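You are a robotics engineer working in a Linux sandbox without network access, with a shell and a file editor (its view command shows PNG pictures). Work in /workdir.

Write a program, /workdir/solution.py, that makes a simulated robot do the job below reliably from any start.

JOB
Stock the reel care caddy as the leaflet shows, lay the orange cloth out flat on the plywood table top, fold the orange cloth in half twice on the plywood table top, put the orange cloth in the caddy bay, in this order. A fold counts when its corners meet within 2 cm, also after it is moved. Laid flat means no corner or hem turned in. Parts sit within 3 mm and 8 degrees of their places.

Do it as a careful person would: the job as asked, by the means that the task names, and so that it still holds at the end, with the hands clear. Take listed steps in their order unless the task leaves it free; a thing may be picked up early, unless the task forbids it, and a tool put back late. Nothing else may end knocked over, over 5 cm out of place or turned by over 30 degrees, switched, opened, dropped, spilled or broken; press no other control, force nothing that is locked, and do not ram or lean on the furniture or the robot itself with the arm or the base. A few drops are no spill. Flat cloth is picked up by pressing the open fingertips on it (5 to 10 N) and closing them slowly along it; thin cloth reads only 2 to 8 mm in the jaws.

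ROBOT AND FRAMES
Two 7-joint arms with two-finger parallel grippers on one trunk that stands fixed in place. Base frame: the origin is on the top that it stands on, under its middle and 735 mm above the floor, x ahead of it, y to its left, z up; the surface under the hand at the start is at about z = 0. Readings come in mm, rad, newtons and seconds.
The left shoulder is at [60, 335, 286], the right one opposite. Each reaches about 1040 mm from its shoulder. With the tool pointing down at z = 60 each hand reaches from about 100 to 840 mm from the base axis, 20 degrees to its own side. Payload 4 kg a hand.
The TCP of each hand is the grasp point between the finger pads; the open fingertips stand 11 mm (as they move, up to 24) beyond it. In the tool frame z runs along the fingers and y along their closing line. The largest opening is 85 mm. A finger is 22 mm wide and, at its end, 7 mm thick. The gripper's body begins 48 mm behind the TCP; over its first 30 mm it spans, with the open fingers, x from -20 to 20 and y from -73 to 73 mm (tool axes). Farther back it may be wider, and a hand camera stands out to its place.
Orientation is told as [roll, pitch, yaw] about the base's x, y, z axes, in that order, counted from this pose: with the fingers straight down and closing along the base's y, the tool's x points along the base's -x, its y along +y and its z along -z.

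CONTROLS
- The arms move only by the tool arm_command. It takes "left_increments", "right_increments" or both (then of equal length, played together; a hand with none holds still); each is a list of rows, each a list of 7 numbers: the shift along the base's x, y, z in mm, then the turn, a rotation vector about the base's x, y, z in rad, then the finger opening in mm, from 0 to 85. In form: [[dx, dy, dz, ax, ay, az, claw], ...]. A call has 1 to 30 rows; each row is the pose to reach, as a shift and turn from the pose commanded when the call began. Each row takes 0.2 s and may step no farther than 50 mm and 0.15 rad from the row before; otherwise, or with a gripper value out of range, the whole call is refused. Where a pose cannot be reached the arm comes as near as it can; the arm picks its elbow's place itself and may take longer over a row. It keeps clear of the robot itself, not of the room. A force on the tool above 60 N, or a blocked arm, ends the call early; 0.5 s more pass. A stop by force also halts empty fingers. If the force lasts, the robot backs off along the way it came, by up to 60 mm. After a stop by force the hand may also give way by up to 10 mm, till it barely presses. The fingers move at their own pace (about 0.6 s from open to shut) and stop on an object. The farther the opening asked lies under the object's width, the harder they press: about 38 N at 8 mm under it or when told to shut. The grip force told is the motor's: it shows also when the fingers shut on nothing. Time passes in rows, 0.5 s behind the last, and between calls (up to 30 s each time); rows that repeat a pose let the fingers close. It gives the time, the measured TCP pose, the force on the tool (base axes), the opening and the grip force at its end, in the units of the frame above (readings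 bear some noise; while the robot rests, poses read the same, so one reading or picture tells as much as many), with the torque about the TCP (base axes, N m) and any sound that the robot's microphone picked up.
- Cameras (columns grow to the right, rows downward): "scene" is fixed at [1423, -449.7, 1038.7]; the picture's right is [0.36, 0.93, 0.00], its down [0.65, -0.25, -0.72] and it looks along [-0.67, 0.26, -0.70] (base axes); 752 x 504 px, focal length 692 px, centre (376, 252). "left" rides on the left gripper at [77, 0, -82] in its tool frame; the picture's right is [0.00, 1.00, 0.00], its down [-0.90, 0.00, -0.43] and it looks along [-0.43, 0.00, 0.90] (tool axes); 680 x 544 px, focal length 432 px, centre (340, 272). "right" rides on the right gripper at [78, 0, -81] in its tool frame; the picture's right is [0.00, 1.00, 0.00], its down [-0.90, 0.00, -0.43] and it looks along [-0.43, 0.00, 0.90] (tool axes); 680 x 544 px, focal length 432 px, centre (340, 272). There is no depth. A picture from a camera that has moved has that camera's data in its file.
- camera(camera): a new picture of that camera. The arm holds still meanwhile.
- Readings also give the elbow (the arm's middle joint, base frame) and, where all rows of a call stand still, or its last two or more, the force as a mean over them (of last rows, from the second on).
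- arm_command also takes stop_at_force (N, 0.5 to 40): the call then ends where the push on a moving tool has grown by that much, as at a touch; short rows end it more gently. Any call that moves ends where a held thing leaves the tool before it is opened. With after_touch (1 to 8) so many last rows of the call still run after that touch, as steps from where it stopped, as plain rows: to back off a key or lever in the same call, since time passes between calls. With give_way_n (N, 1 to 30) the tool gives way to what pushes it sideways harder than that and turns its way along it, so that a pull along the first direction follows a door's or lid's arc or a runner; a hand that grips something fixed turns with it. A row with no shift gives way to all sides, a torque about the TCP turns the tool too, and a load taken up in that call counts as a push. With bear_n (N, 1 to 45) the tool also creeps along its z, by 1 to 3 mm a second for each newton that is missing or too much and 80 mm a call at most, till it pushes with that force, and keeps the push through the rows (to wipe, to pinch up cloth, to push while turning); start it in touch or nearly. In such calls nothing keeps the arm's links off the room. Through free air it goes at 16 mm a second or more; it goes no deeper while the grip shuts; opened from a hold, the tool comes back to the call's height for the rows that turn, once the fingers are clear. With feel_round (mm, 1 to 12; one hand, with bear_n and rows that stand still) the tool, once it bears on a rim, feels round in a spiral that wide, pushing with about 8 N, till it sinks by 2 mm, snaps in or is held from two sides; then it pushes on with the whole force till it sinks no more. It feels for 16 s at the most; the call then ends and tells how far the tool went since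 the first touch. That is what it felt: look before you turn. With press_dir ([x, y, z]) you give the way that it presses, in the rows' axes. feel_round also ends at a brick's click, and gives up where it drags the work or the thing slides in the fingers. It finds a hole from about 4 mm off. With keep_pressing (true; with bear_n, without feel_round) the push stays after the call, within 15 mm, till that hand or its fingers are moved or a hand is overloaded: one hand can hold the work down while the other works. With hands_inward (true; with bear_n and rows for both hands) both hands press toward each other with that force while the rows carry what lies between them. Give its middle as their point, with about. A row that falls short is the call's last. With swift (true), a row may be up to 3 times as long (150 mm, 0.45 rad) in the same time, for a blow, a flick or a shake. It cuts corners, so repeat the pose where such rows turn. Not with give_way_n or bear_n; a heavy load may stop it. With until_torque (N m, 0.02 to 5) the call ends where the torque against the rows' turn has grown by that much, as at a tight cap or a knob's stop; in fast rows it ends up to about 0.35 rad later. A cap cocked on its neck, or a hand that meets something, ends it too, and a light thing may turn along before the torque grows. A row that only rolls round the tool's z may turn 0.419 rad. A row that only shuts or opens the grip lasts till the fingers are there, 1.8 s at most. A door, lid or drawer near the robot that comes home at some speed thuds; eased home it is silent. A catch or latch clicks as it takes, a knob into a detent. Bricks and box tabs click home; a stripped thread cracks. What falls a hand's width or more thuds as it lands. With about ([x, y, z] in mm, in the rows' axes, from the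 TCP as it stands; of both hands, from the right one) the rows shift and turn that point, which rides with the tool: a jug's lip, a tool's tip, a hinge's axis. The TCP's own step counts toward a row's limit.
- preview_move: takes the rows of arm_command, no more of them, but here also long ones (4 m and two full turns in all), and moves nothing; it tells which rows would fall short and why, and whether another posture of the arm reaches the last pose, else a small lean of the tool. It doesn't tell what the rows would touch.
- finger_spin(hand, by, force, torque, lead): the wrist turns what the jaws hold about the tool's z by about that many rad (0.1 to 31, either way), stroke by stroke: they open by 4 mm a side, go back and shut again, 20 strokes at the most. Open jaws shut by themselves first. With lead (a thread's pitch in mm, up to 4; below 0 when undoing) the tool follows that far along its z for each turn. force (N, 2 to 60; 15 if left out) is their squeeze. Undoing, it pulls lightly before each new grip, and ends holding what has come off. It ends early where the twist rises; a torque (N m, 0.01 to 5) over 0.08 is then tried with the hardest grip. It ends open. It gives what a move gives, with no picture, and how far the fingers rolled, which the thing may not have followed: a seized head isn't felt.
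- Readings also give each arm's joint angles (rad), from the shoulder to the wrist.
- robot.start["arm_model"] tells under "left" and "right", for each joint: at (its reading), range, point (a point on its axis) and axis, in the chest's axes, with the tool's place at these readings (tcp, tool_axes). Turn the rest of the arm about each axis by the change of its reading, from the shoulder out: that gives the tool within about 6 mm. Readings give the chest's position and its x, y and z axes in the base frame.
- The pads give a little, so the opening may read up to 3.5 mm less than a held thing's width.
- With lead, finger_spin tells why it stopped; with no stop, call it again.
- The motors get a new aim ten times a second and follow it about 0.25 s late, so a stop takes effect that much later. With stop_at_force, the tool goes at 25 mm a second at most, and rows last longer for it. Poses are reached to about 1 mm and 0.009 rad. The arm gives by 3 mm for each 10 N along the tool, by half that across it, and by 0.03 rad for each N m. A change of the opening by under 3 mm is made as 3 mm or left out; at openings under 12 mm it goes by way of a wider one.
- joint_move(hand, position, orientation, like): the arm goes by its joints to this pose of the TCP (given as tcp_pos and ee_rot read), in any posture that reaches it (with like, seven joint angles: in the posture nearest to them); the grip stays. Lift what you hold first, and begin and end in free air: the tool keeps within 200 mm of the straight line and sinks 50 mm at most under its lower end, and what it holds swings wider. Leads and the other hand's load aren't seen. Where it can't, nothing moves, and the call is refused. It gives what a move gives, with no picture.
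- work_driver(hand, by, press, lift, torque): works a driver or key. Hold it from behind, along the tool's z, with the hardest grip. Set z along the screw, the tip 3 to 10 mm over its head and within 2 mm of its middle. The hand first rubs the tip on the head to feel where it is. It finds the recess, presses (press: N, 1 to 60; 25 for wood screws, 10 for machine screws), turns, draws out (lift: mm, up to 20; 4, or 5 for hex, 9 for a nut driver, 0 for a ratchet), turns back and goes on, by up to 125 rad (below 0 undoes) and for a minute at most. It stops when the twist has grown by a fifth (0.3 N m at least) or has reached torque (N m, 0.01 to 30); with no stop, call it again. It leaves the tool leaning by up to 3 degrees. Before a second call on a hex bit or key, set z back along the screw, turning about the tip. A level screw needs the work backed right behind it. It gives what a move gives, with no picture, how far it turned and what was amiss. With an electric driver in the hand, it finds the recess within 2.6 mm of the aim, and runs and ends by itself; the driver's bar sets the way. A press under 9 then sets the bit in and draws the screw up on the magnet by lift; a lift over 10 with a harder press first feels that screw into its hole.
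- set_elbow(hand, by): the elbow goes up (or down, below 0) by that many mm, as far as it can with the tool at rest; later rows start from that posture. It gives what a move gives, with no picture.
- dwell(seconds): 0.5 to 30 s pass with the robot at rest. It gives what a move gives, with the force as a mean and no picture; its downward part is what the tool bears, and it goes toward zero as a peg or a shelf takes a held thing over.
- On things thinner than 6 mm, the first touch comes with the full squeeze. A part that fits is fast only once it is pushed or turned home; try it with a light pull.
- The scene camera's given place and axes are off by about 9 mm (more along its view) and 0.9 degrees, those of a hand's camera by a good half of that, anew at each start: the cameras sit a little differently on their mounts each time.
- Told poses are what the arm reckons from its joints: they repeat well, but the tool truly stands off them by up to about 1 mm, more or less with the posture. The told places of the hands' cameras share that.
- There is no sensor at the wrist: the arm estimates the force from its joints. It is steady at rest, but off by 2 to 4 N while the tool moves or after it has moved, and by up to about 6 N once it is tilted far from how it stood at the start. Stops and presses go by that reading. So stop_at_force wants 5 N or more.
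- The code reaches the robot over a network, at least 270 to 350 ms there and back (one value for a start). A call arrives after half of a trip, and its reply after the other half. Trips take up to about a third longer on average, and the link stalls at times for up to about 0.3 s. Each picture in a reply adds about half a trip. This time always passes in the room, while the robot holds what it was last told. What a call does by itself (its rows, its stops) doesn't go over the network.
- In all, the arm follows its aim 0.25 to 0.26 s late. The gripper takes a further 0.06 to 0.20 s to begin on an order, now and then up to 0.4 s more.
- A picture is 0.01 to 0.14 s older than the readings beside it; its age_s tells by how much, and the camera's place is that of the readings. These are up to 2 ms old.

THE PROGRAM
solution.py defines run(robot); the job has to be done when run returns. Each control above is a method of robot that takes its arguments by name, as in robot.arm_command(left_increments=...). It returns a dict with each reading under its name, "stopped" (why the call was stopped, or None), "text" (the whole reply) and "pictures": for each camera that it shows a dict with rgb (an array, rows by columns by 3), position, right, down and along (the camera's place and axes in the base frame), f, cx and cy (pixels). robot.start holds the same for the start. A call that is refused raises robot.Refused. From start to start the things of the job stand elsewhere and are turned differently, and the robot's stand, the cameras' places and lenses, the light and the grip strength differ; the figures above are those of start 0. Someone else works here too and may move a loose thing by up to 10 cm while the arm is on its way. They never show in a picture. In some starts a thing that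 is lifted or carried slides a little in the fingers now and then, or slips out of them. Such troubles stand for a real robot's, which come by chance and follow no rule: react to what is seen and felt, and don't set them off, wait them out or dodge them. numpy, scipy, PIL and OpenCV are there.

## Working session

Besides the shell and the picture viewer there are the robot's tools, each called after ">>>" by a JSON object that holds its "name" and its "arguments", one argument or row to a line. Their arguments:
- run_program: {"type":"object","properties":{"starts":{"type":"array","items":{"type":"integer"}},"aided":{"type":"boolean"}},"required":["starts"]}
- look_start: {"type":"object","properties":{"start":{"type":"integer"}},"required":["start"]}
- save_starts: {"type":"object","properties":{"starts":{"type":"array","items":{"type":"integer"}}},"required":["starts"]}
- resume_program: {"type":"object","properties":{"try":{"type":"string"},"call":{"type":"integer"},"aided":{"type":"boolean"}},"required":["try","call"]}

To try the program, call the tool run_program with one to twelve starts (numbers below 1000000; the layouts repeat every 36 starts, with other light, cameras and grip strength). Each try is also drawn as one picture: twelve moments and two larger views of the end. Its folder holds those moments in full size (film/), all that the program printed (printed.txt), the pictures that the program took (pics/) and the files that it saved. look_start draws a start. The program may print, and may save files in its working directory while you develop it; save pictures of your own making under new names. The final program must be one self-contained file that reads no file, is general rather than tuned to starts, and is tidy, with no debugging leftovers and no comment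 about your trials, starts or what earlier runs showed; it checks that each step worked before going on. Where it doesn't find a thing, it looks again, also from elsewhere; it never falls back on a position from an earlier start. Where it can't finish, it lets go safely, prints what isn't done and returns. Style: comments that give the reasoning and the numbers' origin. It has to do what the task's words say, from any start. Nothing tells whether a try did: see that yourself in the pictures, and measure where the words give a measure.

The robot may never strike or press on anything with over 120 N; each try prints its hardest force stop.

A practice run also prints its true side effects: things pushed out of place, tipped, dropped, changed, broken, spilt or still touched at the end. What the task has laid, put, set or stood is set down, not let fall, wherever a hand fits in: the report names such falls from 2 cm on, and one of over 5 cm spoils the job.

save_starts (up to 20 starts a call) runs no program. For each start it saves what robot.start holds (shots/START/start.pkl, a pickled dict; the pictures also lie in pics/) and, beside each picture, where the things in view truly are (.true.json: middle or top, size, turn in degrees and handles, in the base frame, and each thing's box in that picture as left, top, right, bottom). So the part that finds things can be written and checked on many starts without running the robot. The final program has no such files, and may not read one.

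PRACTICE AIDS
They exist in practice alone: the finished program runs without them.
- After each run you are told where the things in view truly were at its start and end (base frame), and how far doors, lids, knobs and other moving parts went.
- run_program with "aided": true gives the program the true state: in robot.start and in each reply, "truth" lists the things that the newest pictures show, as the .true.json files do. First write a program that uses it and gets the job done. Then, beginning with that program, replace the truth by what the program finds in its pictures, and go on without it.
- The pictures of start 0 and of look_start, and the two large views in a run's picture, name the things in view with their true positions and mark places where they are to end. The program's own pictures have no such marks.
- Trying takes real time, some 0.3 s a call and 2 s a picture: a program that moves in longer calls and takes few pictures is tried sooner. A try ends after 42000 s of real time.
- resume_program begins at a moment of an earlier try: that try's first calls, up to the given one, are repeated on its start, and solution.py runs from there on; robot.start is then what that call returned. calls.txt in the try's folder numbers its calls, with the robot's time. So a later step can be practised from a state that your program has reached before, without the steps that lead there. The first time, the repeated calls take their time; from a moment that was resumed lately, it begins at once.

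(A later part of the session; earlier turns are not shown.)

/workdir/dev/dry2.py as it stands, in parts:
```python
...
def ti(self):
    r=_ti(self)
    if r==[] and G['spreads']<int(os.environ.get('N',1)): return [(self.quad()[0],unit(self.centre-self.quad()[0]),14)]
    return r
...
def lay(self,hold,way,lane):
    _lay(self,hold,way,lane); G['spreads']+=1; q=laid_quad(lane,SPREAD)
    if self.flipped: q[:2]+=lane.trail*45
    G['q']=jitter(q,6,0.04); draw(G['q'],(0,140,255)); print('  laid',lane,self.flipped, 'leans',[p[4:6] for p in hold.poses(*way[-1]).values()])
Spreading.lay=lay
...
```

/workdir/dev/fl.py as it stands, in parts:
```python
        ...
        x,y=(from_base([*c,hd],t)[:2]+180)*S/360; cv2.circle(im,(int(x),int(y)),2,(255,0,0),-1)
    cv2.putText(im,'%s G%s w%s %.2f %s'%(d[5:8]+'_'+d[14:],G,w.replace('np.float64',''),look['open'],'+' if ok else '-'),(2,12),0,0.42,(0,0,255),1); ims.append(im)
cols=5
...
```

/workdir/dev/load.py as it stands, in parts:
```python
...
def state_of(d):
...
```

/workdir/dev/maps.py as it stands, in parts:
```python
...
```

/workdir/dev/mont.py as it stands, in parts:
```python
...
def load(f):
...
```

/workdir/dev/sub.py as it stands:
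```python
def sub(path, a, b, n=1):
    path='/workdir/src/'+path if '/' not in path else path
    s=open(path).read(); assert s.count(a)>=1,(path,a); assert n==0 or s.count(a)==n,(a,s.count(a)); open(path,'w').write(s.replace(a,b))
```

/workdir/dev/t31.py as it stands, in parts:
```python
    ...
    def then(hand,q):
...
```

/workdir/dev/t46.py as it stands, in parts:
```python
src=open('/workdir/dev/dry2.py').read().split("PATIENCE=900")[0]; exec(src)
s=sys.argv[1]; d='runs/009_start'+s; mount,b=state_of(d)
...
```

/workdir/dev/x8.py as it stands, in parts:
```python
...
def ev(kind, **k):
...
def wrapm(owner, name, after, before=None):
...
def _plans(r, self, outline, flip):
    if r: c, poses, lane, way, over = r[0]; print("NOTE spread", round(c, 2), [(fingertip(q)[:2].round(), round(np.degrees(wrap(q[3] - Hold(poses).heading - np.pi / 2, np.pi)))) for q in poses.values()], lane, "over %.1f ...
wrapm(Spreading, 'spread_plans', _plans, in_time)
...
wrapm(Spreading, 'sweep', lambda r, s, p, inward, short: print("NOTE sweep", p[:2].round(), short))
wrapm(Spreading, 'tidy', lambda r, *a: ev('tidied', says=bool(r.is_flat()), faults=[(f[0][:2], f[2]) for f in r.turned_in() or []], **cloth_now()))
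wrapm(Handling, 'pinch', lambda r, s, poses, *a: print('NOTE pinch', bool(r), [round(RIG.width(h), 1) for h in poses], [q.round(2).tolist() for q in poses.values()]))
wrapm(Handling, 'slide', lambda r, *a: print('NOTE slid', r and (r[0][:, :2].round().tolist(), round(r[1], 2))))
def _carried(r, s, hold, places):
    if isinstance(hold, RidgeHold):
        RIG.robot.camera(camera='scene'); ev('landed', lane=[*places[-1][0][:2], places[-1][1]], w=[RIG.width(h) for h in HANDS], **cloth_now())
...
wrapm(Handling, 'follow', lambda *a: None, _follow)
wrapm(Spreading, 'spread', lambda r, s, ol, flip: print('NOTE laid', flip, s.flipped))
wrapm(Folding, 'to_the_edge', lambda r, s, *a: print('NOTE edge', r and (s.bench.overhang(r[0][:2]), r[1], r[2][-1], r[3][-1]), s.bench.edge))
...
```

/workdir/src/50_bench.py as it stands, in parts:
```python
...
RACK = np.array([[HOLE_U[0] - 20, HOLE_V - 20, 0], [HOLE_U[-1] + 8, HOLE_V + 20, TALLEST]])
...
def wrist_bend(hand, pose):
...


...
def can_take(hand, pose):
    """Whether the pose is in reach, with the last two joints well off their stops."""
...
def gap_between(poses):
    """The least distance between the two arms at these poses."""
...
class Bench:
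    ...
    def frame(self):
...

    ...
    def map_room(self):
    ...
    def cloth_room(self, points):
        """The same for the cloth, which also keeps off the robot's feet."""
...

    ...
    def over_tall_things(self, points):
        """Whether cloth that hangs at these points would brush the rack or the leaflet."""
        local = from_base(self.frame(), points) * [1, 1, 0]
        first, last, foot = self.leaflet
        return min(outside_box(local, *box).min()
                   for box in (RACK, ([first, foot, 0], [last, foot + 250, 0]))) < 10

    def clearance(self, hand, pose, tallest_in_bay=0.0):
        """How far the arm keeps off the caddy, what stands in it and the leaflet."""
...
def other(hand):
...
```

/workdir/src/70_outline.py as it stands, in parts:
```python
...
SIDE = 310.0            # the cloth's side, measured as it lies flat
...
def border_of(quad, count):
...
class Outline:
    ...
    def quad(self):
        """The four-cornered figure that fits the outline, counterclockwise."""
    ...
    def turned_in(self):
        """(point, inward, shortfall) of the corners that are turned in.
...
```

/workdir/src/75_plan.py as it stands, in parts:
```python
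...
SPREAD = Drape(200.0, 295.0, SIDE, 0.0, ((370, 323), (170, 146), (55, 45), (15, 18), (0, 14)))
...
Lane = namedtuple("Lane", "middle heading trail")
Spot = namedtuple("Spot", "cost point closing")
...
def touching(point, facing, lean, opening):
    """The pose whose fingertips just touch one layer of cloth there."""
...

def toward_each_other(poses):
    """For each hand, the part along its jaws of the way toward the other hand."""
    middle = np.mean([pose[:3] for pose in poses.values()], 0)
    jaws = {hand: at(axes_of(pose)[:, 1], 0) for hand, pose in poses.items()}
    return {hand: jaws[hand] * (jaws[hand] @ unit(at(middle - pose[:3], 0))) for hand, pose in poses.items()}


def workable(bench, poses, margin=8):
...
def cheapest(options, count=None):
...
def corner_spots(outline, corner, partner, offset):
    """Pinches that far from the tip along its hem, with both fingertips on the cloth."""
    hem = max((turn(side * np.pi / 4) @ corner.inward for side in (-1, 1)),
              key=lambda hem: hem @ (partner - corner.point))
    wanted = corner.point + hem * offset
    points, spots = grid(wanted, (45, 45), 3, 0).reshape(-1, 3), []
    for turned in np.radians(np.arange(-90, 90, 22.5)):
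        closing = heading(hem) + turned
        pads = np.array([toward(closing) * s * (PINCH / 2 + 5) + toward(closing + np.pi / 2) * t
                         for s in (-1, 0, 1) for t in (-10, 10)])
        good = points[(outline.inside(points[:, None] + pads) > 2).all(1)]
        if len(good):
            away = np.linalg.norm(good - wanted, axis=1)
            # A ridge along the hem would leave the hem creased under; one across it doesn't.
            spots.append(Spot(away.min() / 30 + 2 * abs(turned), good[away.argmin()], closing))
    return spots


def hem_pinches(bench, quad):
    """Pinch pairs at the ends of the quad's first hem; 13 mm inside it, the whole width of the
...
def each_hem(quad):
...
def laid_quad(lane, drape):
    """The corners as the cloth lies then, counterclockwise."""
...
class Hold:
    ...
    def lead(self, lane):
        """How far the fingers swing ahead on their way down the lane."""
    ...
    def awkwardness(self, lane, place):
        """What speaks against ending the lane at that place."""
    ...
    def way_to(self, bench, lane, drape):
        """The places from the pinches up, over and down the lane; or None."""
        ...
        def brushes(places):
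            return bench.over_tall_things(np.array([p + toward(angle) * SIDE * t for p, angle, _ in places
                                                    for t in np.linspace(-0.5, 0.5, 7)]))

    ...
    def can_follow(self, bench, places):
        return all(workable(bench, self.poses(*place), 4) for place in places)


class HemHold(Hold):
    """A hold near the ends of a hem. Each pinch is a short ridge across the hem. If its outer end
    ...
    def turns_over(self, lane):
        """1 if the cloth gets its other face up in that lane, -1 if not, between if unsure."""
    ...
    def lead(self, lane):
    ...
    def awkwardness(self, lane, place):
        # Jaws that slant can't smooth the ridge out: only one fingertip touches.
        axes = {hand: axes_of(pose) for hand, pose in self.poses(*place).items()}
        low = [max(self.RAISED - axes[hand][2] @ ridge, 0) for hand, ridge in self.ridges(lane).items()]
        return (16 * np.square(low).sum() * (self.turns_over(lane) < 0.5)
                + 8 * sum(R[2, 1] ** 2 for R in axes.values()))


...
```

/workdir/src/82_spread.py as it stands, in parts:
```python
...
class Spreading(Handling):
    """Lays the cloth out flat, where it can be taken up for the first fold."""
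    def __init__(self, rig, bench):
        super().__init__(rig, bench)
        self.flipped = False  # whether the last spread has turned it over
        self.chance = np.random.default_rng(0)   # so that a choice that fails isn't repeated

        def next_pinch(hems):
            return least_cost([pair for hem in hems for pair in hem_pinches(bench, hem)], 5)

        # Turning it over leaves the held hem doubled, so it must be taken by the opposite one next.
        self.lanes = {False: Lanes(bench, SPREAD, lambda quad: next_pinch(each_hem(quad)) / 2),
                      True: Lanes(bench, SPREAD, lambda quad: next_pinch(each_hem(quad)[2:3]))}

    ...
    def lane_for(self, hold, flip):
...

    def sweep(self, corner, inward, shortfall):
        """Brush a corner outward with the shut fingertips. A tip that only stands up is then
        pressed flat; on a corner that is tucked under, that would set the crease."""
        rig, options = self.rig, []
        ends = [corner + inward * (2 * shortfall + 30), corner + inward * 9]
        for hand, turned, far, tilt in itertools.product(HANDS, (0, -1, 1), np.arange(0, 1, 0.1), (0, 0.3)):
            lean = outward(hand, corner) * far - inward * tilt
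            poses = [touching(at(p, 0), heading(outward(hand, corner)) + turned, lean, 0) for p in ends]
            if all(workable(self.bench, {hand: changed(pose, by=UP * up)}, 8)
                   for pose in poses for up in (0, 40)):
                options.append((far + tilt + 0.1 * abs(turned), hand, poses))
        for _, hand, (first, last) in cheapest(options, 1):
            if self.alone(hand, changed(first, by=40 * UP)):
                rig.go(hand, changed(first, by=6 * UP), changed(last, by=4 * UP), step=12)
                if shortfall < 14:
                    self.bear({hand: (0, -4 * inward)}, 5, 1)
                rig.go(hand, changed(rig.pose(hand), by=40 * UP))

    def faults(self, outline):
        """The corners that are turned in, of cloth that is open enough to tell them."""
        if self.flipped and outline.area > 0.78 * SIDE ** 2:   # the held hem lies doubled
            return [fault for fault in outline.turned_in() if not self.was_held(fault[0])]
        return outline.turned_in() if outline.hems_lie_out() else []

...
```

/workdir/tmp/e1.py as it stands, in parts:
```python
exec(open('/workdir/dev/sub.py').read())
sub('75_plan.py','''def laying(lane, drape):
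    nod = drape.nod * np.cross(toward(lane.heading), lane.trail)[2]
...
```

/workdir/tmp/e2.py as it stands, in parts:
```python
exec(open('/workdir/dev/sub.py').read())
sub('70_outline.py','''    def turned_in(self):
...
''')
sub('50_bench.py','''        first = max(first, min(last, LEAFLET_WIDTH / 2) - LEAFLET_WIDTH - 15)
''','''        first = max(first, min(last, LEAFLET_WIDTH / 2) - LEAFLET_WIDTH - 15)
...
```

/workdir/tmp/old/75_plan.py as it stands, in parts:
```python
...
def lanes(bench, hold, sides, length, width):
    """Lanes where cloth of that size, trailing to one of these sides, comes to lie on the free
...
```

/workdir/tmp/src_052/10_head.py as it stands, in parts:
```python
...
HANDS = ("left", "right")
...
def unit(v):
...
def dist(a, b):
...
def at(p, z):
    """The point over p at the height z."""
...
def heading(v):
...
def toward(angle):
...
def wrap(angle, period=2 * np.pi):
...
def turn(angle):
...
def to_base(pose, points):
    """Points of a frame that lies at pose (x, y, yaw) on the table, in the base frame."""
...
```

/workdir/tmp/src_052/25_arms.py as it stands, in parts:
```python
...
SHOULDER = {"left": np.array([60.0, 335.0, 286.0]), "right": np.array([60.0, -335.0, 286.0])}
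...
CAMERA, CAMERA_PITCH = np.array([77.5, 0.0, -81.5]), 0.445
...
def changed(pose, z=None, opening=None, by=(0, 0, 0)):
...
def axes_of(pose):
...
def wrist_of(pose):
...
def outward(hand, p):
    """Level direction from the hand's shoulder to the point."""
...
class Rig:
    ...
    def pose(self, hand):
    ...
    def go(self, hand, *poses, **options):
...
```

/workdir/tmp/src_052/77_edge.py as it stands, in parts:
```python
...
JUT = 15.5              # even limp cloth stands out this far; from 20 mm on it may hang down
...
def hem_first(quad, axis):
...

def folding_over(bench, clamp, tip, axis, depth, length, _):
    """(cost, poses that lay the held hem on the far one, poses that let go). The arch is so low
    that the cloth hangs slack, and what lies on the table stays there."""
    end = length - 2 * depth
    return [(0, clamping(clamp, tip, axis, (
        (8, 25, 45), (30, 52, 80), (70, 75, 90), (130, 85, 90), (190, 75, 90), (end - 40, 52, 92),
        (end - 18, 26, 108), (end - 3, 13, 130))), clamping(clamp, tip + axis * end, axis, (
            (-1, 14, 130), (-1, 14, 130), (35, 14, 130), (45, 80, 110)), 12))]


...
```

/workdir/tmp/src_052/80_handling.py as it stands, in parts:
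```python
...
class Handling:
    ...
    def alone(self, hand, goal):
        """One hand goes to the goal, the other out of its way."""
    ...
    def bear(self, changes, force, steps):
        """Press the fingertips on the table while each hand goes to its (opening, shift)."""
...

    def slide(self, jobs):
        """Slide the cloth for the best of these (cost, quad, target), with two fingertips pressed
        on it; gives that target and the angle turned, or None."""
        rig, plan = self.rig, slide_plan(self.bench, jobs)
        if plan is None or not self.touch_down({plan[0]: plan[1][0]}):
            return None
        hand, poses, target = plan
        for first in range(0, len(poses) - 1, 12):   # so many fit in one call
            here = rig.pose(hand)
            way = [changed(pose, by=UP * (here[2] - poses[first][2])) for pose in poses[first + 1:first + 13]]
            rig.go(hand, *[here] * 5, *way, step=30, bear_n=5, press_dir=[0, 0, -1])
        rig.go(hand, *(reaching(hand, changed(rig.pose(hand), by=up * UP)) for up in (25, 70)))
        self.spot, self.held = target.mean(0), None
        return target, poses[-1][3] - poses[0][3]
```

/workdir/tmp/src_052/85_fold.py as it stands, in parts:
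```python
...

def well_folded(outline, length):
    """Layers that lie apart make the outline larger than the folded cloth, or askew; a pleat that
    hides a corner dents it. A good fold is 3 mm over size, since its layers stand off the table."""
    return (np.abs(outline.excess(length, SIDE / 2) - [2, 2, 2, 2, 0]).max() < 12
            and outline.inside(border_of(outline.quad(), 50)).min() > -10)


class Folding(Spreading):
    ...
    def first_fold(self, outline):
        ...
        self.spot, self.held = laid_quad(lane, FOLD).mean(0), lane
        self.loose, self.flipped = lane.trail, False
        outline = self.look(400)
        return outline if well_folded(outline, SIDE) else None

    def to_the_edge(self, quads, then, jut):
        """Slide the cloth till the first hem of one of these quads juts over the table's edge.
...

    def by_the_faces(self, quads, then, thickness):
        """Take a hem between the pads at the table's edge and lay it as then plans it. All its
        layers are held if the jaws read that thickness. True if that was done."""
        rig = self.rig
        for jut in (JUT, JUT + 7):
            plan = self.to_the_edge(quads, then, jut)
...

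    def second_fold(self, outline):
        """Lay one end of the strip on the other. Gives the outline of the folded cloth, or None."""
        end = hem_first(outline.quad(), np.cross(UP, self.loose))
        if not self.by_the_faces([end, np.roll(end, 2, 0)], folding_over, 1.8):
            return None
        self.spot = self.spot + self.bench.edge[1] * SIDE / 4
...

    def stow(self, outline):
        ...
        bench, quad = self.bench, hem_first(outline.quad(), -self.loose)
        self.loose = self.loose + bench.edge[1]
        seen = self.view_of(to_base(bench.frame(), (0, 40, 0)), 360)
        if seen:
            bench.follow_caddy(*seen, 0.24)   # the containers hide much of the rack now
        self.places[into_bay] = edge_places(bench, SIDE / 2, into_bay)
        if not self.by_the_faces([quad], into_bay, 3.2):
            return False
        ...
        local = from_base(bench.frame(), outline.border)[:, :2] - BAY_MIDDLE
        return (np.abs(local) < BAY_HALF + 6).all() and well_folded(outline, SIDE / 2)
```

View /workdir/tmp/v.jpg

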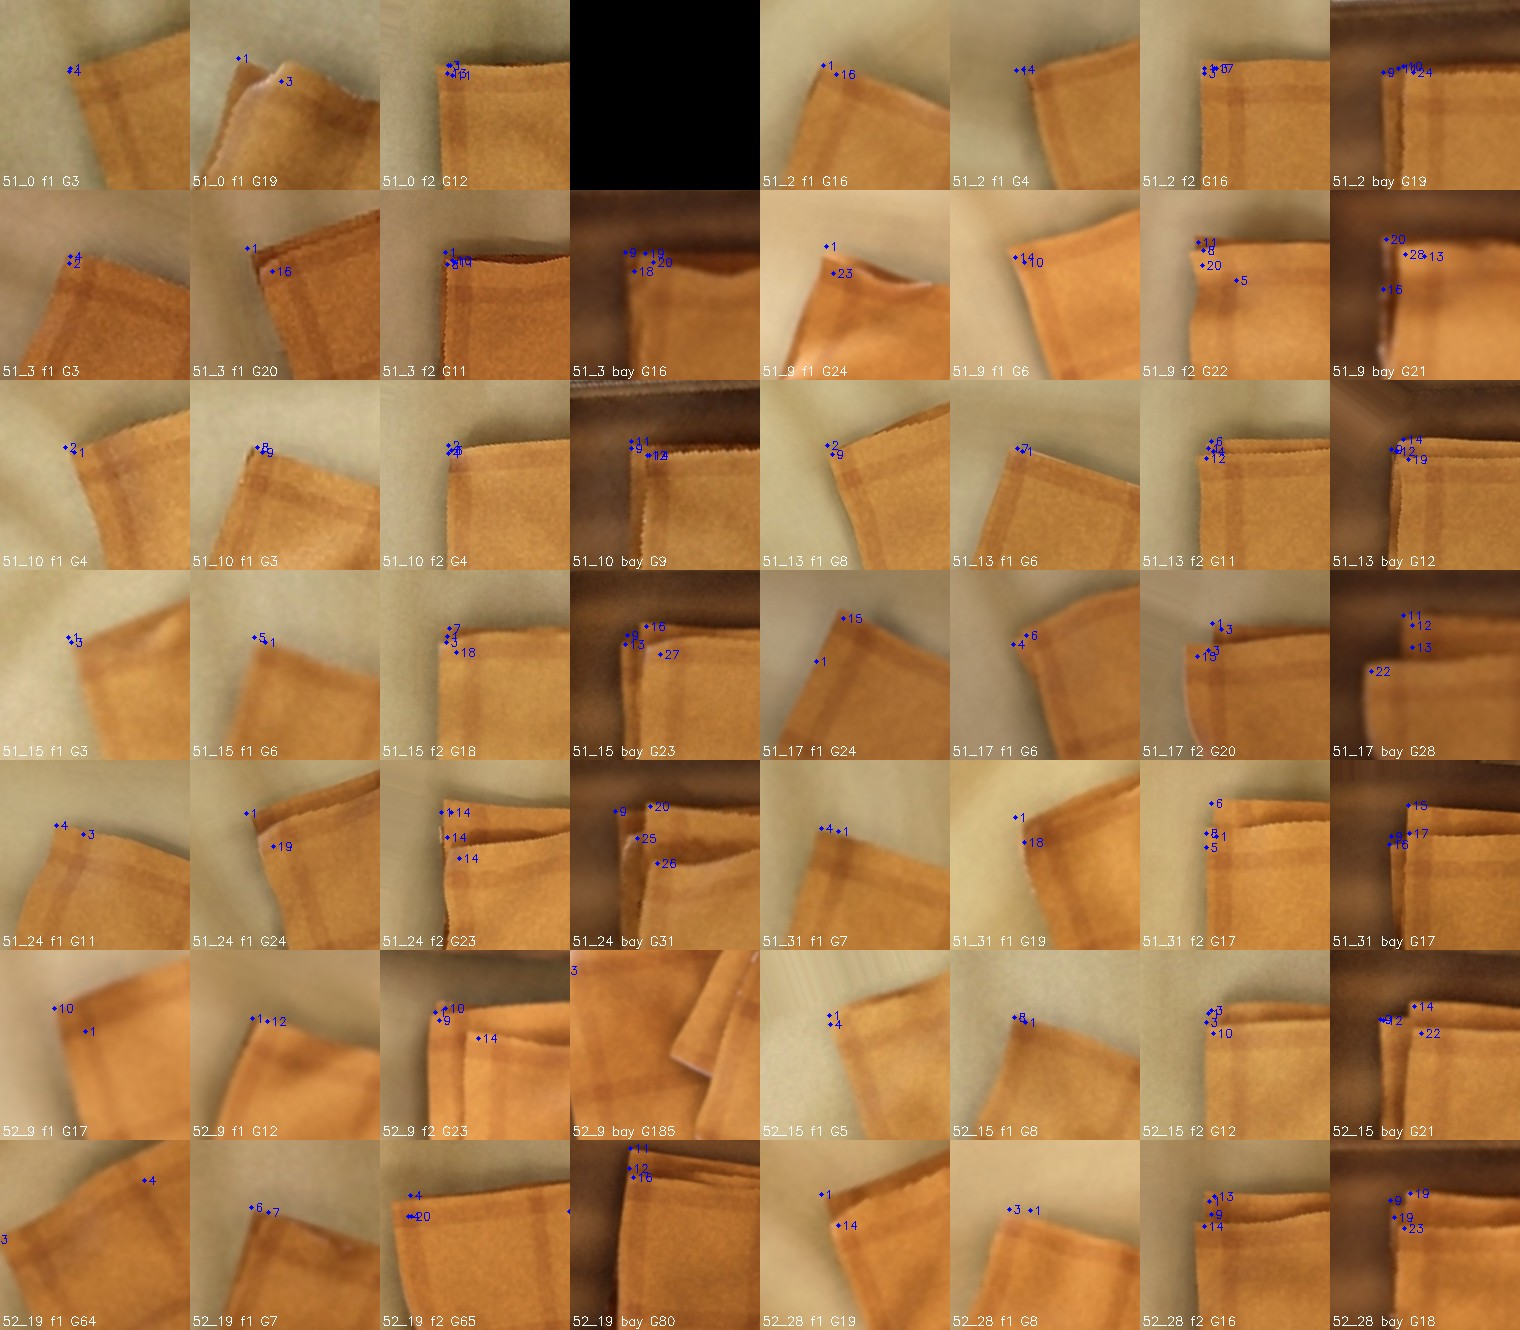

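```bash
cd /workdir && cat > dev/g5.py <<'EOF'
"""top pair minus bottom pair of corners: a = toward the strip's ends, b = toward the loose side"""
exec(open('/workdir/dev/load.py').read())
import json,re
R=[]
for g in sys.argv[1:]:
  for d in sorted(glob.glob('runs/'+g),key=lambda d:int(d.split('start')[-1])):
    prev=None; st=None; out=''
    for l in open(d+'/log.txt'):
        if l.startswith('EV '):
            e=json.loads(l[3:])
            if e['kind']=='look': before,prev=prev,e
            if e['kind']=='folded' and e.get('own'):
                o=np.array(e['own'])
                if e['L']>200: st=1; continue
                q=np.array([at(p,0) for p in prev['quad']]); k=np.linalg.norm(q-o.mean(0),axis=1).argmin()
                e1,e2=unit(q[k]-q[k-1]),unit(q[k]-q[(k+1)%4])
                if st==1:
                    ob=np.array(before['own']); moved=np.linalg.norm(o-ob,axis=1); top=np.argsort(moved)[2:]; bot=np.argsort(moved)[:2]
                    w=unit((o-ob)[top].mean(0)); first=e1@w>e2@w; st=2
                    top=top[np.argsort(o[top,2])]; bot=bot[np.argsort(o[bot,2])]
                    a,b=(e1,e2) if first else (e2,e1); dlt=o[top].mean(0)-o[bot].mean(0); r2=(dlt@a,dlt@b)
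                    out+='%s f2 a%4.0f b%4.0f  inner-outer: top a%4.0f b%4.0f bot a%4.0f b%4.0f'%(d[5:].ljust(12),*r2,(o[top[0]]-o[top[1]])@a,(o[top[0]]-o[top[1]])@b,(o[bot[1]]-o[bot[0]])@a,(o[bot[1]]-o[bot[0]])@b); hand=np.cross(a,b)[2]
                elif st==2:
                    a,b=(e1,e2) if np.cross(e1,e2)[2]*hand>0 else (e2,e1); dlt=o[top].mean(0)-o[bot].mean(0); st=3
                    out+=' | bay a%4.0f b%4.0f  all b %s'%(dlt@a,dlt@b,((o[[*bot,*top]]-o[bot[0]])@b).round().astype(int)); R.append((*r2,dlt@a,dlt@b))
    if out: print(out)
print(np.median(R,0))
EOF
python3 dev/g5.py '050_start*' '051_start*' '052_start*'
```

```text
051_start0   f2 a  -4 b  -0  inner-outer: top a  -1 b  -2 bot a   0 b   1
051_start2   f2 a  -1 b   1  inner-outer: top a  -2 b   4 bot a  -0 b  -5 | bay a  -1 b  -5  all b [  0  -8  -6 -12]
051_start3   f2 a  -1 b  -3  inner-outer: top a   1 b   1 bot a  -5 b  -1 | bay a   2 b  -8  all b [  0  -4  -8 -11]
051_start9   f2 a -10 b  -7  inner-outer: top a  -6 b -14 bot a   3 b   2 | bay a   5 b -12  all b [  0  -1 -16  -8]
051_start10  f2 a  -1 b   0  inner-outer: top a  -1 b   1 bot a   2 b   1 | bay a  -4 b  -7  all b [ 0  0 -6 -7]
051_start13  f2 a   0 b   1  inner-outer: top a   7 b  -2 bot a  -1 b  -2 | bay a   1 b  -5  all b [ 0 -2 -5 -7]
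051_start15  f2 a   5 b  10  inner-outer: top a   9 b   7 bot a   9 b  36051_start15  f2 a  -0 b  -2  inner-outer: top a  10 b   3 bot a  -2 b   1 | bay a  -4 b -11  all b [  0   0  -7 -14]
051_start17  f2 a -11 b   6  inner-outer: top a   2 b  -4 bot a  -3 b  -4 | bay a -16 b   6  all b [ 0 -4 -4 11]
051_start24  f2 a  -4 b  -4  inner-outer: top a -18 b  -4 bot a -10 b  -3 | bay a  -4 b -11  all b [  0  -9 -17 -14]
051_start31  f2 a   9 b   2  inner-outer: top a  12 b  -1 bot a  -4 b   4 | bay a   8 b  -7  all b [ 0  1 -6 -7]
052_start9   f2 a  -7 b  -8  inner-outer: top a  15 b   7 bot a  -4 b   2 | bay a -71 b -79  all b [   0   -2  -15 -146]
052_start15  f2 a  -1 b  -2  inner-outer: top a   9 b   1 bot a  -4 b   1 | bay a  -1 b -15  all b [  0  -1 -14 -17]
052_start19  f2 a  -2 b  32  inner-outer: top a   0 b   1 bot a  13 b  63 | bay a  30 b  12  all b [ 0 29 28 25]
052_start28  f2 a  -2 b   0  inner-outer: top a  12 b  -4 bot a  -5 b  -1 | bay a  -0 b  -6  all b [ 0 -2 -8 -6]
[-1.5   0.06 -0.88 -6.86]
```

```bash
cd /workdir && cat > tmp/e3.py <<'EOF'
exec(open('/workdir/dev/sub.py').read())
import re
s=open('src/82_spread.py').read()
a=s.index('    def sweep(self'); b=s.index('    def faults(self')
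s=s[:a]+'''    def sweep(self, corner, inward, shortfall):
        """Brush a corner outward. A tip that only stands up is then pressed flat; on a corner
        that is tucked under, that would set the crease."""
        self.stroke(at(corner + inward * (2 * shortfall + 30), 6), at(corner + inward * 9, 4),
                    -4 * inward if shortfall < 14 else None)

'''+s[b:]
s=s.replace("        self.flipped = False  # whether the last spread has turned it over\n","        self.doubled = False  # whether it lies bent back along the line that it last hung from\n").replace('self.flipped','self.doubled')
s=s.replace("if self.doubled and outline.area > 0.78 * SIDE ** 2:   # the held hem lies doubled","if self.doubled and outline.area > 0.78 * SIDE ** 2:")
open('src/82_spread.py','w').write(s)
sub('80_handling.py','''    def slide(self, jobs):''','''    def stroke(self, first, last, pull):
        """Pass the shut fingertips from one point to the other. Unless pull is None, they then
        press on the cloth there and shift by that much."""
        rig, options = self.rig, []
        for hand, turned, far, tilt in itertools.product(HANDS, (0, -1, 1), np.arange(0, 1, 0.1), (0, 0.3)):
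            lean = outward(hand, last) * far + unit(at(last - first, 0)) * tilt
            poses = [touching(p, heading(outward(hand, last)) + turned, lean, 0) for p in (first, last)]
            if all(workable(self.bench, {hand: changed(pose, by=UP * up)}) for pose in poses for up in (-4, 35)):
                options.append((far + tilt + 0.1 * abs(turned), hand, poses))
        for _, hand, poses in cheapest(options, 1):
            if self.alone(hand, changed(poses[0], by=35 * UP)):
                rig.go(hand, *poses, step=12)
                if pull is not None:
                    self.bear({hand: (0, pull)}, 5, 1)
                rig.go(hand, changed(rig.pose(hand), by=40 * UP))

    def slide(self, jobs):''')
sub('85_fold.py','''        self.loose, self.flipped = lane.trail, False
''','''        self.loose, self.doubled = lane.trail, True
''')
sub('85_fold.py','''def well_folded(outline, length):''','''def well_folded(outline, length, most=12):''')
sub('85_fold.py','''[2, 2, 2, 2, 0]).max() < 12''','''[2, 2, 2, 2, 0]).max() < most''')
sub('85_fold.py','''.all() and well_folded(outline, SIDE / 2)''','''.all() and well_folded(outline, SIDE / 2, 15)''')
sub('85_fold.py','''    def to_the_edge(self''','''    def pat(self, quad, count):
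        """Press so many loose corners flat: their tips may curl up by 15 mm."""
        for k in np.argsort(quad @ self.loose)[-count:]:
            inward = unit(unit(quad[k - 1] - quad[k]) + unit(quad[k - 3] - quad[k]))
            self.stroke(at(quad[k] + inward * 38, 18), at(quad[k] + inward * 11, 8), np.zeros(3))

    def to_the_edge(self''')
sub('85_fold.py','''        end = hem_first(outline.quad(), np.cross(UP, self.loose))
''','''        end = hem_first(outline.quad(), np.cross(UP, self.loose))
        self.pat(end, 2)
''')
sub('85_fold.py','''        self.loose = self.loose + bench.edge[1]
''','''        self.loose = self.loose + bench.edge[1]
        self.pat(quad, 1)
''')
sub('85_fold.py','''into_bay, 3.2):''','''into_bay, 3.55):''')
sub('85_fold.py','''        for jut in (JUT, JUT + 7):''','''        for jut in (JUT, JUT + 4):''')
sub('85_fold.py','''        layers are held if the jaws read that thickness. True if that was done."""''','''        layers are held if the jaws read that thickness: they read 2.4 on two layers and 4.0 on
        four, and one that they miss lies far back. True if that was done."""''')
sub('77_edge.py','''def folding_over(bench, clamp, tip, axis, depth, length, _):
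    """(cost, poses that lay the held hem on the far one, poses that let go). The arch is so low
    that the cloth hangs slack, and what lies on the table stays there."""
    end = length - 2 * depth
''','''def folding_over(bench, clamp, tip, axis, depth, length, aside):
    """(cost, poses that lay the held hem on the far one, poses that let go). The arch is so low
    that the cloth hangs slack, and what lies on the table stays there."""
    # Stowing shifts the upper layers by 7 mm away from the loose side; half of that is made up for.
    end, axis = length - 2 * depth, turn(-np.sign(aside) * 3.5 / length) @ axis
''')
EOF
python3 tmp/e3.py; sed -i 's/self.flipped/self.doubled/g; s/s\.flipped/s.doubled/g' dev/dry2.py dev/x8.py
python3 - <<'EOF'
exec(open('/workdir/dev/sub.py').read())
sub('/workdir/dev/x8.py','''    if r: c, poses, lane, way, over = r[0]; print(''','''    if r: c, poses, lane, way = r[0]; over = HemHold(poses, outline.centre).turns_over(lane); print(''')
sub('/workdir/dev/x8.py','''def _carried(r, s, hold, places):
''','''wrapm(Folding, 'pat', lambda r, s, q, n: print('NOTE pat', n))
def _carried(r, s, hold, places):
    if isinstance(hold, HemHold): print('NOTE landing', [RIG.pose(h).round(2).tolist() for h in HANDS])
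''')
sub('/workdir/dev/x8.py','''lambda r, ol, L: ev('folded\'''','''lambda r, ol, L, *a: ev('folded\'''')
sub('/workdir/dev/x8.py','''faults=[(f[0][:2], f[2]) for f in r.turned_in() or []]''','''faults=[(f[0][:2], f[2]) for f in a[0].faults(r)]''')
sub('/workdir/dev/dry2.py',"""'leans',[p[4:6] for p in hold.poses(*way[-1]).values()])""","""'lead %.2f awk %.1f'%(hold.lead(lane),hold.awkwardness(lane,way[-1])))""")
sub('/workdir/dev/dry2.py',"""[(self.quad()[0],unit(self.centre-self.quad()[0]),14)]""","""[(self.quad()[0],unit(self.centre-self.quad()[0]),24)]""")
EOF
python3 - <<'EOF'
import numpy as np
UP=np.array([0,0,1.]); axis=np.array([0,1.,0]); print(np.cross(axis,UP))
EOF
SEED=0 N=4 python3 dev/dry2.py 0 2>&1 | sed 's/array//g; s/np.float64//g' | cut -c1-190
```

```text
[1. 0. 0.]
== 0 [445.07  -2.46   0.  ]
  edge_places cpu 0.3 sim 0 
  __init__ cpu 0.8 sim 0 
  tidy cpu 0.0 sim 0 
  spread_plans cpu 7.1 sim 0 
  pinch [([704.98,  45.82,  24.1 ,   0.12,   0.12,   0.02,  40.  ]), ([ 727.77, -159.73,   22.92,    0.12,    0.  ,    0.  ,   40.  ])]
  laid Lane(middle=([650., -50.,   0.]), heading=(-1.5707963267948966), trail=([ 1.,  0., -0.])) False lead 0.25 awk 0.0
  tidy cpu 0.3 sim 13 
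  spread_plans cpu 3.5 sim 0 
  pinch [([901.88,  87.85,  24.65,  -0.79,   0.52,  -0.52,  40.  ]), ([662.41,  95.58,  24.93,  -1.57,   0.  ,   0.24,  40.  ])]
  laid Lane(middle=([650., -50.,   0.]), heading=(-1.5707963267948966), trail=([ 1.,  0., -0.])) False lead 0.49 awk 0.7
  tidy cpu 0.3 sim 13 
  spread_plans cpu 3.3 sim 0 
  pinch [([646.95,  61.21,  22.92,   0.06,   0.  ,   0.  ,  40.  ]), ([ 659.29, -185.25,   22.92,    0.06,    0.  ,    0.  ,   40.  ])]
  laid Lane(middle=([650., -50.,   0.]), heading=(-1.5707963267948966), trail=([ 1.,  0., -0.])) False lead 0.25 awk 0.0
  tidy cpu 0.3 sim 11 
  spread_plans cpu 2.6 sim 0 
  pinch [([649.95,  81.43,  22.92,  -0.06,   0.  ,   0.  ,  40.  ]), ([ 637.44, -165.02,   22.92,   -0.06,    0.  ,    0.  ,   40.  ])]
  laid Lane(middle=([650., -50.,   0.]), heading=(-1.5707963267948966), trail=([ 1.,  0., -0.])) False lead 0.25 awk 0.0
  tidy cpu 0.0 sim 0 
  fold_plan cpu 0.9 sim 0 
  pinch [([645.93, -44.06,  25.52,  -0.09,   0.49,  -0.05,  40.  ]), ([917.21, -71.67,  24.65,   0.12,   0.73,   0.08,  40.  ])]
  fold lane Lane(middle=([ 770., -130.,    0.]), heading=(-1.0471975511965976), trail=([ 0.87,  0.5 , -0.  ]))
  first_fold cpu 1.1 sim 47 
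  slide right 18 lean 0.55
  slid to [ 685.1  -262.93    0.  ] turn -0.51
  clamp right take [ 693.8  -430.87    6.66   -0.29    0.49    1.29   50.  ] end [ 693.93 -105.94   30.16    0.13    0.4    -0.66    0.  ] loose [1.   0.02 0.  ]
  second_fold cpu 0.7 sim 70 
  edge_places cpu 1.1 sim 0 
  slide right 22 lean 0.00
  slid to [ 605.11 -340.44    0.  ] turn -1.58
  clamp right take [ 614.7  -430.61    6.84   -0.15    0.28    1.34   50.  ] end [533.69 -21.25  38.08   1.49  -0.6    0.26   0.  ] loose [ 1.   -1.01  0.  ]
  stow cpu 1.7 sim 71 
steps left [] clock 424 calls 143
```

```bash
cd /workdir && cat > dev/hc.py <<'EOF'
"""hc.py start: for the best lanes, cost of taking each hem next"""
exec(open('/workdir/dev/mock.py').read())
exec(open('/workdir/dev/maps.py').read().split('\n',1)[1])
d='runs/009_start'+sys.argv[1]; mount,b=state_of(d); b.map_room(); b.edge=to_base(b.frame(),(200,-400,0)),toward(b.frame()[2]+np.pi/2)
S=Spreading(None,b); seen=[]
def hems(lane,flip):
    q=laid_quad(lane,SPREAD); out=[]
    for k,hem in enumerate(each_hem(q)):
        for c,poses in hem_pinches(b,hem):
            hold=HemHold(poses,q.mean(0)); hold.span=215; e,l,way=S.lane_for(hold,flip)
            if l: print('   hem',k,'pinch %.1f'%c,'leans',[round(np.hypot(*p[4:6]),2) for p in poses.values()],'lane %.1f'%e,l.middle[:2],round(np.degrees(l.heading)),l.trail[:2].round(1),'lead %.2f awk %.1f'%(hold.lead(l),hold.awkwardness(l,way[-1])),'total %.2f'%(0.1*c+0.05*e)); out.append(l)
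            else: print('   hem',k,'no lane')
    return out
todo=[S.lanes[False].all[0][1]]
while todo and len(seen)<int(sys.argv[2]):
    l=todo.pop(0); key=(tuple(l.middle),l.heading,tuple(l.trail))
    if key in seen: continue
    seen.append(key); print(l.middle[:2],round(np.degrees(l.heading)),l.trail[:2].round(1),'static %.1f'%[c for c,x in S.lanes[False].all if x is l][0]); todo+=hems(l,False)
    if len(sys.argv)>3: print('  flips'); hems(l,True)
EOF
python3 dev/hc.py 0 4 f
```

```text
[650. -50.] -90 [1. 0.] static 4.4
   hem 0 pinch 0.0 leans [np.float64(0.0), np.float64(0.0)] lane 4.4 [650. -50.] -90 [1. 0.] lead 0.25 awk 0.0 total 0.22
   hem 2 pinch 2.7 leans [np.float64(0.73), np.float64(0.61)] lane 7.6 [830.  10.] -15 [-0.3 -1. ] lead 0.80 awk 2.5 total 0.65
  flips
   hem 0 pinch 0.0 leans [np.float64(0.0), np.float64(0.0)] lane 12.4 [790.  50.] 0 [-0. -1.] lead 0.00 awk 2.3 total 0.62
   hem 2 pinch 2.7 leans [np.float64(0.73), np.float64(0.61)] lane 7.1 [650. -50.] -90 [1. 0.] lead 0.00 awk 0.0 total 0.63
[830.  10.] -15 [-0.3 -1. ] static 4.8
   hem 3 pinch 0.0 leans [np.float64(0.0), np.float64(0.0)] lane 4.5 [650. -50.] -90 [1. 0.] lead 0.25 awk 0.0 total 0.23
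  flips
   hem 3 pinch 0.0 leans [np.float64(0.0), np.float64(0.0)] lane 12.5 [790.  50.] 0 [-0. -1.] lead 0.00 awk 2.3 total 0.62
```

```bash
cd /workdir && cat > tmp/t1.py <<'EOF'
exec(open('/workdir/dev/hc.py').read().split('todo=')[0])
lane=S.lanes[False].all[0][1]; q=laid_quad(lane,SPREAD); c,poses=hem_pinches(b,each_hem(q)[2])[0]
hold=HemHold(poses,q.mean(0)); hold.span=215; L=S.lanes[False]; rows=[]
for k,(cost,l) in enumerate(L.all):
    if hold.turns_over(l)<0:
        way=hold.way_to(b,l,SPREAD)
        rows.append((round(np.degrees(l.heading)),cost+(0 if way else 100),l.middle[:2],hold.awkwardness(l,way[-1]) if way else -1,L.then(k),0.25*abs(wrap(l.heading-hold.heading)), [round(np.hypot(*p[4:6]),2) for p in hold.poses(*way[-1]).values()] if way else None))
for h in sorted({r[0] for r in rows}):
    for r in sorted([r for r in rows if r[0]==h],key=lambda r:r[1]+r[3]+r[4])[:2]: print('%d static %.1f'%r[:2],r[2],'awk %.1f then %.1f turn %.1f'%r[3:6],r[6])
EOF
python3 tmp/t1.py 0 | sed 's/np.float64//g'
```

```text
-195 static 106.7 [770. -70.] awk -1.0 then 0.0 turn 0.5 None
-195 static 106.7 [770. -50.] awk -1.0 then 0.0 turn 0.5 None
-180 static 106.2 [ 790. -210.] awk -1.0 then 0.0 turn 0.4 None
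-180 static 106.6 [ 790. -230.] awk -1.0 then 0.0 turn 0.4 None
-165 static 107.3 [ 850. -150.] awk -1.0 then 0.0 turn 0.3 None
-165 static 107.6 [ 850. -170.] awk -1.0 then 0.0 turn 0.3 None
-120 static 109.3 [ 930. -190.] awk -1.0 then 0.0 turn 0.1 None
-120 static 109.6 [ 930. -210.] awk -1.0 then 0.1 turn 0.1 None
-105 static 108.2 [ 930. -150.] awk -1.0 then 0.0 turn 0.1 None
-105 static 108.2 [ 930. -170.] awk -1.0 then 0.0 turn 0.1 None
-90 static 107.0 [950. -50.] awk -1.0 then 0.0 turn 0.0 None
-90 static 107.0 [950. -70.] awk -1.0 then 0.0 turn 0.0 None
-30 static 6.5 [870. -10.] awk 1.1 then 0.0 turn 0.3 [(0.87), (1.13)]
-30 static 6.8 [870.  10.] awk 1.1 then 0.0 turn 0.3 [(0.88), (1.17)]
-15 static 4.8 [830.  10.] awk 2.5 then 0.0 turn 0.3 [(0.82), (1.2)]
-15 static 5.5 [810.  10.] awk 1.9 then 0.0 turn 0.3 [(0.81), (1.08)]
0 static 4.9 [790.  90.] awk 4.0 then 0.0 turn 0.4 [(0.74), (1.41)]
0 static 5.6 [770.  90.] awk 3.6 then 0.0 turn 0.4 [(0.67), (1.35)]
15 static 6.7 [770.  70.] awk 7.8 then 0.0 turn 0.5 [(0.61), (1.33)]
15 static 6.7 [770.  50.] awk 8.9 then 0.0 turn 0.5 [(0.53), (1.46)]
```

```bash
cd /workdir && cat > tmp/t2.py <<'EOF'
exec(open('/workdir/dev/hc.py').read().split('todo=')[0])
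lane=S.lanes[False].all[0][1]; q=laid_quad(lane,SPREAD); c,poses=hem_pinches(b,each_hem(q)[2])[0]
hold=HemHold(poses,q.mean(0)); hold.span=215
print(RACK, b.leaflet)
for x in (930,950,970):
  for y in (-50,-70,-90,-110,-130,-170):
    l=Lane(np.array([x,y,0.]),-np.pi/2,np.array([-1.,0,0])); way=hold.way_to(b,l,SPREAD)
    ps=hold.poses(at(l.middle,14),l.heading,0.8)
    top=at(l.middle+l.trail*370,323)
    print(x,y,bool(way),'room %.0f land %.0f'%tuple(b.cloth_room(border_of(laid_quad(l,SPREAD),5)+l.trail*k).min() for k in (0,35)),'brush',b.over_tall_things(np.array([top+toward(l.heading)*SIDE*t for t in np.linspace(-.5,.5,7)])),'end ok',workable(b,ps,4),[round(np.hypot(*p[4:6]),2) for p in ps.values()],'awk %.1f'%hold.awkwardness(l,(at(l.middle,14),l.heading,0.8)))
EOF
python3 tmp/t2.py 0 | sed 's/np.float64//g'
```

```text
[[-127.   88.    0.]
 [ 127.  128.   95.]] ((-255.0), (180.0), (155.0))
930 -50 False room 55 land 20 brush True end ok True [(0.8), (0.8)] awk 0.6
930 -70 False room 55 land 20 brush True end ok True [(0.8), (0.8)] awk 0.6
930 -90 False room 55 land 20 brush False end ok False [(0.85), (0.8)] awk 0.4
930 -110 False room 55 land 20 brush False end ok False [(0.89), (0.8)] awk 0.2
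930 -130 False room 55 land 20 brush False end ok False [(0.94), (0.8)] awk 0.1
930 -170 False room 31 land 20 brush False end ok False [(1.03), (0.8)] awk 0.1
950 -50 False room 67 land 40 brush True end ok False [(0.85), (0.8)] awk 0.4
950 -70 False room 75 land 40 brush True end ok False [(0.9), (0.8)] awk 0.2
950 -90 False room 75 land 40 brush False end ok False [(0.89), (0.8)] awk 0.2
950 -110 False room 75 land 40 brush False end ok False [(0.94), (0.8)] awk 0.1
950 -130 False room 75 land 40 brush False end ok False [(0.99), (0.8)] awk 0.1
950 -170 False room 42 land 31 brush False end ok False [(1.13), (0.8)] awk 0.2
970 -50 False room 70 land 60 brush False end ok False [(0.94), (0.8)] awk 0.1
970 -70 False room 70 land 60 brush False end ok False [(0.94), (0.8)] awk 0.1
970 -90 False room 70 land 60 brush False end ok False [(0.99), (0.8)] awk 0.1
970 -110 False room 70 land 60 brush False end ok False [(1.04), (0.8)] awk 0.1
970 -130 False room 70 land 60 brush False end ok False [(1.13), (0.8)] awk 0.1
970 -170 False room 33 land 33 brush False end ok False [(2.01), (0.8)] awk 0.5
```

```bash
cd /workdir && cat > tmp/t3.py <<'EOF'
exec(open('/workdir/dev/hc.py').read().split('todo=')[0])
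lane=S.lanes[False].all[0][1]; q=laid_quad(lane,SPREAD); c,poses=hem_pinches(b,each_hem(q)[2])[0]
hold=HemHold(poses,q.mean(0)); hold.span=215
print({h:(p,b.clearance(h,p),wrist_bend(h,p)) for h,p in poses.items()})
for x,y in ((920,-70),(920,-90),(930,-50),(930,-70),(930,-90),(950,-50),(950,-90)):
  for nod in (0.6,0.7,0.8):
    ps=hold.poses(np.array([x,y,14.]),-np.pi/2,nod); p=ps['left']
    print(x,y,nod,p[4:6],[(can_take(h,p),round(b.clearance(h,p)),round(wrist_bend(h,p),2),round(dist(wrist_of(p),SHOULDER[h]))) for h,p in ps.items()],round(gap_between(ps)))
EOF
python3 tmp/t3.py 0 | sed 's/np.float64//g'
```

```text
{'left': (array([921.89,  74.  ,  24.65,   0.  ,   0.73,   0.  ,  40.  ]), (4.629827653533027), (0.5531622405011095)), 'right': (array([ 924.79, -174.  ,   25.27,    0.  ,    0.61,    0.  ,   40.  ]), (229.7791508316667), (0.6447056885012551))}
920 -70 0.6 [ 0.74 -0.05] [(True, 9, (0.52), 700), (True, 233, (0.63), 696)] 87
920 -70 0.7 [ 0.75 -0.02] [(True, 8, (0.56), 703), (True, 208, (0.4), 670)] 84
920 -70 0.8 [0.8 0. ] [(True, 7, (0.49), 694), (True, 183, (0.23), 646)] 83
920 -90 0.6 [ 0.79 -0.07] [(True, 4, (0.46), 696), (True, 236, (0.6), 692)] 89
920 -90 0.7 [ 0.79 -0.03] [(True, 5, (0.5), 699), (True, 212, (0.38), 665)] 86
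920 -90 0.8 [0.8 0. ] [(True, 5, (0.54), 703), (True, 188, (0.2), 642)] 83
930 -50 0.6 [ 0.74 -0.05] [(True, 8, (0.52), 702), (True, 226, (0.57), 697)] 87
930 -50 0.7 [ 0.75 -0.02] [(True, 7, (0.55), 704), (True, 213, (0.47), 684)] 84
930 -50 0.8 [0.8 0. ] [(True, 6, (0.47), 695), (True, 186, (0.28), 661)] 83
930 -70 0.6 [ 0.79 -0.06] [(True, 3, (0.45), 697), (True, 240, (0.68), 706)] 88
930 -70 0.7 [ 0.79 -0.03] [(True, 4, (0.48), 700), (True, 215, (0.44), 680)] 85
930 -70 0.8 [0.8 0. ] [(True, 5, (0.52), 703), (True, 188, (0.25), 656)] 83
930 -90 0.6 [ 0.79 -0.07] [(True, 2, (0.49), 705), (True, 244, (0.65), 702)] 89
930 -90 0.7 [ 0.84 -0.05] [(True, -1, (0.43), 697), (True, 219, (0.41), 675)] 87
930 -90 0.8 [ 0.85 -0.02] [(True, 1, (0.48), 700), (True, 192, (0.23), 652)] 84
950 -50 0.6 [ 0.84 -0.07] [(True, -5, (0.38), 697), (True, 228, (0.54), 703)] 90
950 -50 0.7 [ 0.84 -0.04] [(True, -3, (0.41), 699), (True, 227, (0.55), 704)] 86
950 -50 0.8 [ 0.85 -0.01] [(True, -2, (0.44), 702), (True, 195, (0.34), 680)] 84
950 -90 0.6 [ 0.88 -0.1 ] [(True, -11, (0.36), 702), (True, 246, (0.62), 707)] 92
950 -90 0.7 [ 0.89 -0.07] [(True, -9, (0.41), 704), (True, 232, (0.49), 695)] 88
950 -90 0.8 [ 0.89 -0.03] [(True, -8, (0.45), 708), (True, 201, (0.28), 671)] 85
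```

```bash
cd /workdir && cat > tmp/e4.py <<'EOF'
exec(open('/workdir/dev/sub.py').read())
sub('75_plan.py','''np.linspace(-0.5, 0.5, 7)]))''','''np.linspace(-0.45, 0.45, 7)]))''')
sub('50_bench.py','''[last, foot + 250, 0]))) < 10''','''[last, foot + 250, 0]))) < 5''')
sub('75_plan.py','''                + 8 * sum(R[2, 1] ** 2 for R in axes.values()))''','''                + sum(8 * R[2, 1] ** 2 + 30 * max(np.arccos(-R[2, 2]) - 0.85, 0) ** 2 for R in axes.values()))''')
sub('75_plan.py','''        return all(workable(bench, self.poses(*place), 4) for place in places)
''','''        return all(workable(bench, poses, 4) and min(map(camera_height, poses.values())) > 35
                   for poses in (self.poses(*place) for place in places))
''')
sub('75_plan.py','''def toward_each_other(poses):''','''def camera_height(pose):
    return pose[2] + axes_of(pose)[2] @ CAMERA


def toward_each_other(poses):''')
sub('75_plan.py','''            spots.append(Spot(away.min() / 30 + 2 * abs(turned), good[away.argmin()], closing))''',
'''            spots.append(Spot(away.min() / 30 + (1 + 8 * (outline.area / SIDE ** 2) ** 2) * abs(turned),
                              good[away.argmin()], closing))''')
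sub('75_plan.py','''            # A ridge along the hem would leave the hem creased under; one across it doesn't.
''','''            # A ridge along the hem would leave the hem creased under; one across it doesn't.
            # That matters the more, the nearer the cloth is to flat.
''')
EOF
python3 tmp/e4.py; for s in 0 2 4 6 24 15 31; do echo == $s; python3 dev/hc.py $s 3 | sed 's/np.float64//g'; done
```

```text
== 0
[650. -50.] -90 [1. 0.] static 4.4
   hem 0 pinch 0.0 leans [(0.0), (0.0)] lane 4.4 [650. -50.] -90 [1. 0.] lead 0.25 awk 0.0 total 0.22
   hem 2 pinch 2.7 leans [(0.73), (0.61)] lane 8.1 [930. -70.] -90 [-1. -0.] lead 0.80 awk 0.6 total 0.68
[930. -70.] -90 [-1. -0.] static 7.5
   hem 2 pinch 0.0 leans [(0.0), (0.0)] lane 4.4 [650. -50.] -90 [1. 0.] lead 0.25 awk 0.0 total 0.22
== 2
[650. -30.] -90 [1. 0.] static 4.4
   hem 0 pinch 0.0 leans [(0.0), (0.0)] lane 4.4 [650. -30.] -90 [1. 0.] lead 0.25 awk 0.0 total 0.22
   hem 2 pinch 2.7 leans [(0.73), (0.61)] lane 7.4 [950. -90.] -90 [-1. -0.] lead 0.80 awk 0.3 total 0.64
[950. -90.] -90 [-1. -0.] static 7.2
   hem 2 pinch 0.0 leans [(0.0), (0.0)] lane 4.4 [650. -30.] -90 [1. 0.] lead 0.25 awk 0.0 total 0.22
== 4
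[650. -50.] -90 [1. 0.] static 4.4
   hem 0 pinch 0.0 leans [(0.0), (0.0)] lane 4.4 [650. -50.] -90 [1. 0.] lead 0.25 awk 0.0 total 0.22
   hem 2 pinch 2.7 leans [(0.73), (0.61)] lane 8.1 [930. -70.] -90 [-1. -0.] lead 0.80 awk 0.6 total 0.68
[930. -70.] -90 [-1. -0.] static 7.5
   hem 2 pinch 0.0 leans [(0.0), (0.0)] lane 4.4 [650. -50.] -90 [1. 0.] lead 0.25 awk 0.0 total 0.22
== 6
[650. -70.] -90 [1. 0.] static 4.4
   hem 0 pinch 0.0 leans [(0.0), (0.0)] lane 4.6 [650. -70.] -90 [1. 0.] lead 0.25 awk 0.1 total 0.23
== 24
[610. -50.] -90 [1. 0.] static 2.8
   hem 0 pinch 0.0 leans [(0.0), (0.0)] lane 2.8 [610. -50.] -90 [1. 0.] lead 0.25 awk 0.0 total 0.14
   hem 2 pinch 1.8 leans [(0.61), (0.49)] lane 5.1 [770. -10.] -15 [-0.3 -1. ] lead 0.80 awk 0.9 total 0.44
[770. -10.] -15 [-0.3 -1. ] static 3.8
   hem 3 pinch 0.0 leans [(0.0), (0.0)] lane 2.9 [610. -50.] -90 [1. 0.] lead 0.25 awk 0.0 total 0.15
== 15
[ 610. -310.] -45 [-0.7 -0.7] static 1.6
   hem 3 pinch 0.0 leans [(0.0), (0.0)] lane 3.0 [ 410. -510.] -45 [0.7 0.7] lead 0.25 awk 0.4 total 0.15
[ 410. -510.] -45 [0.7 0.7] static 2.2
   hem 1 pinch 0.0 leans [(0.0), (0.0)] lane 3.0 [ 410. -510.] -45 [0.7 0.7] lead 0.25 awk 0.4 total 0.15
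== 31
[ 590. -390.] -45 [-0.7 -0.7] static 3.0
   hem 3 pinch 0.2 leans [(0.24), (0.0)] lane 5.7 [ 450. -510.] -60 [0.9 0.5] lead 0.25 awk 0.9 total 0.30
[ 450. -510.] -60 [0.9 0.5] static 4.2
   hem 1 no lane
```

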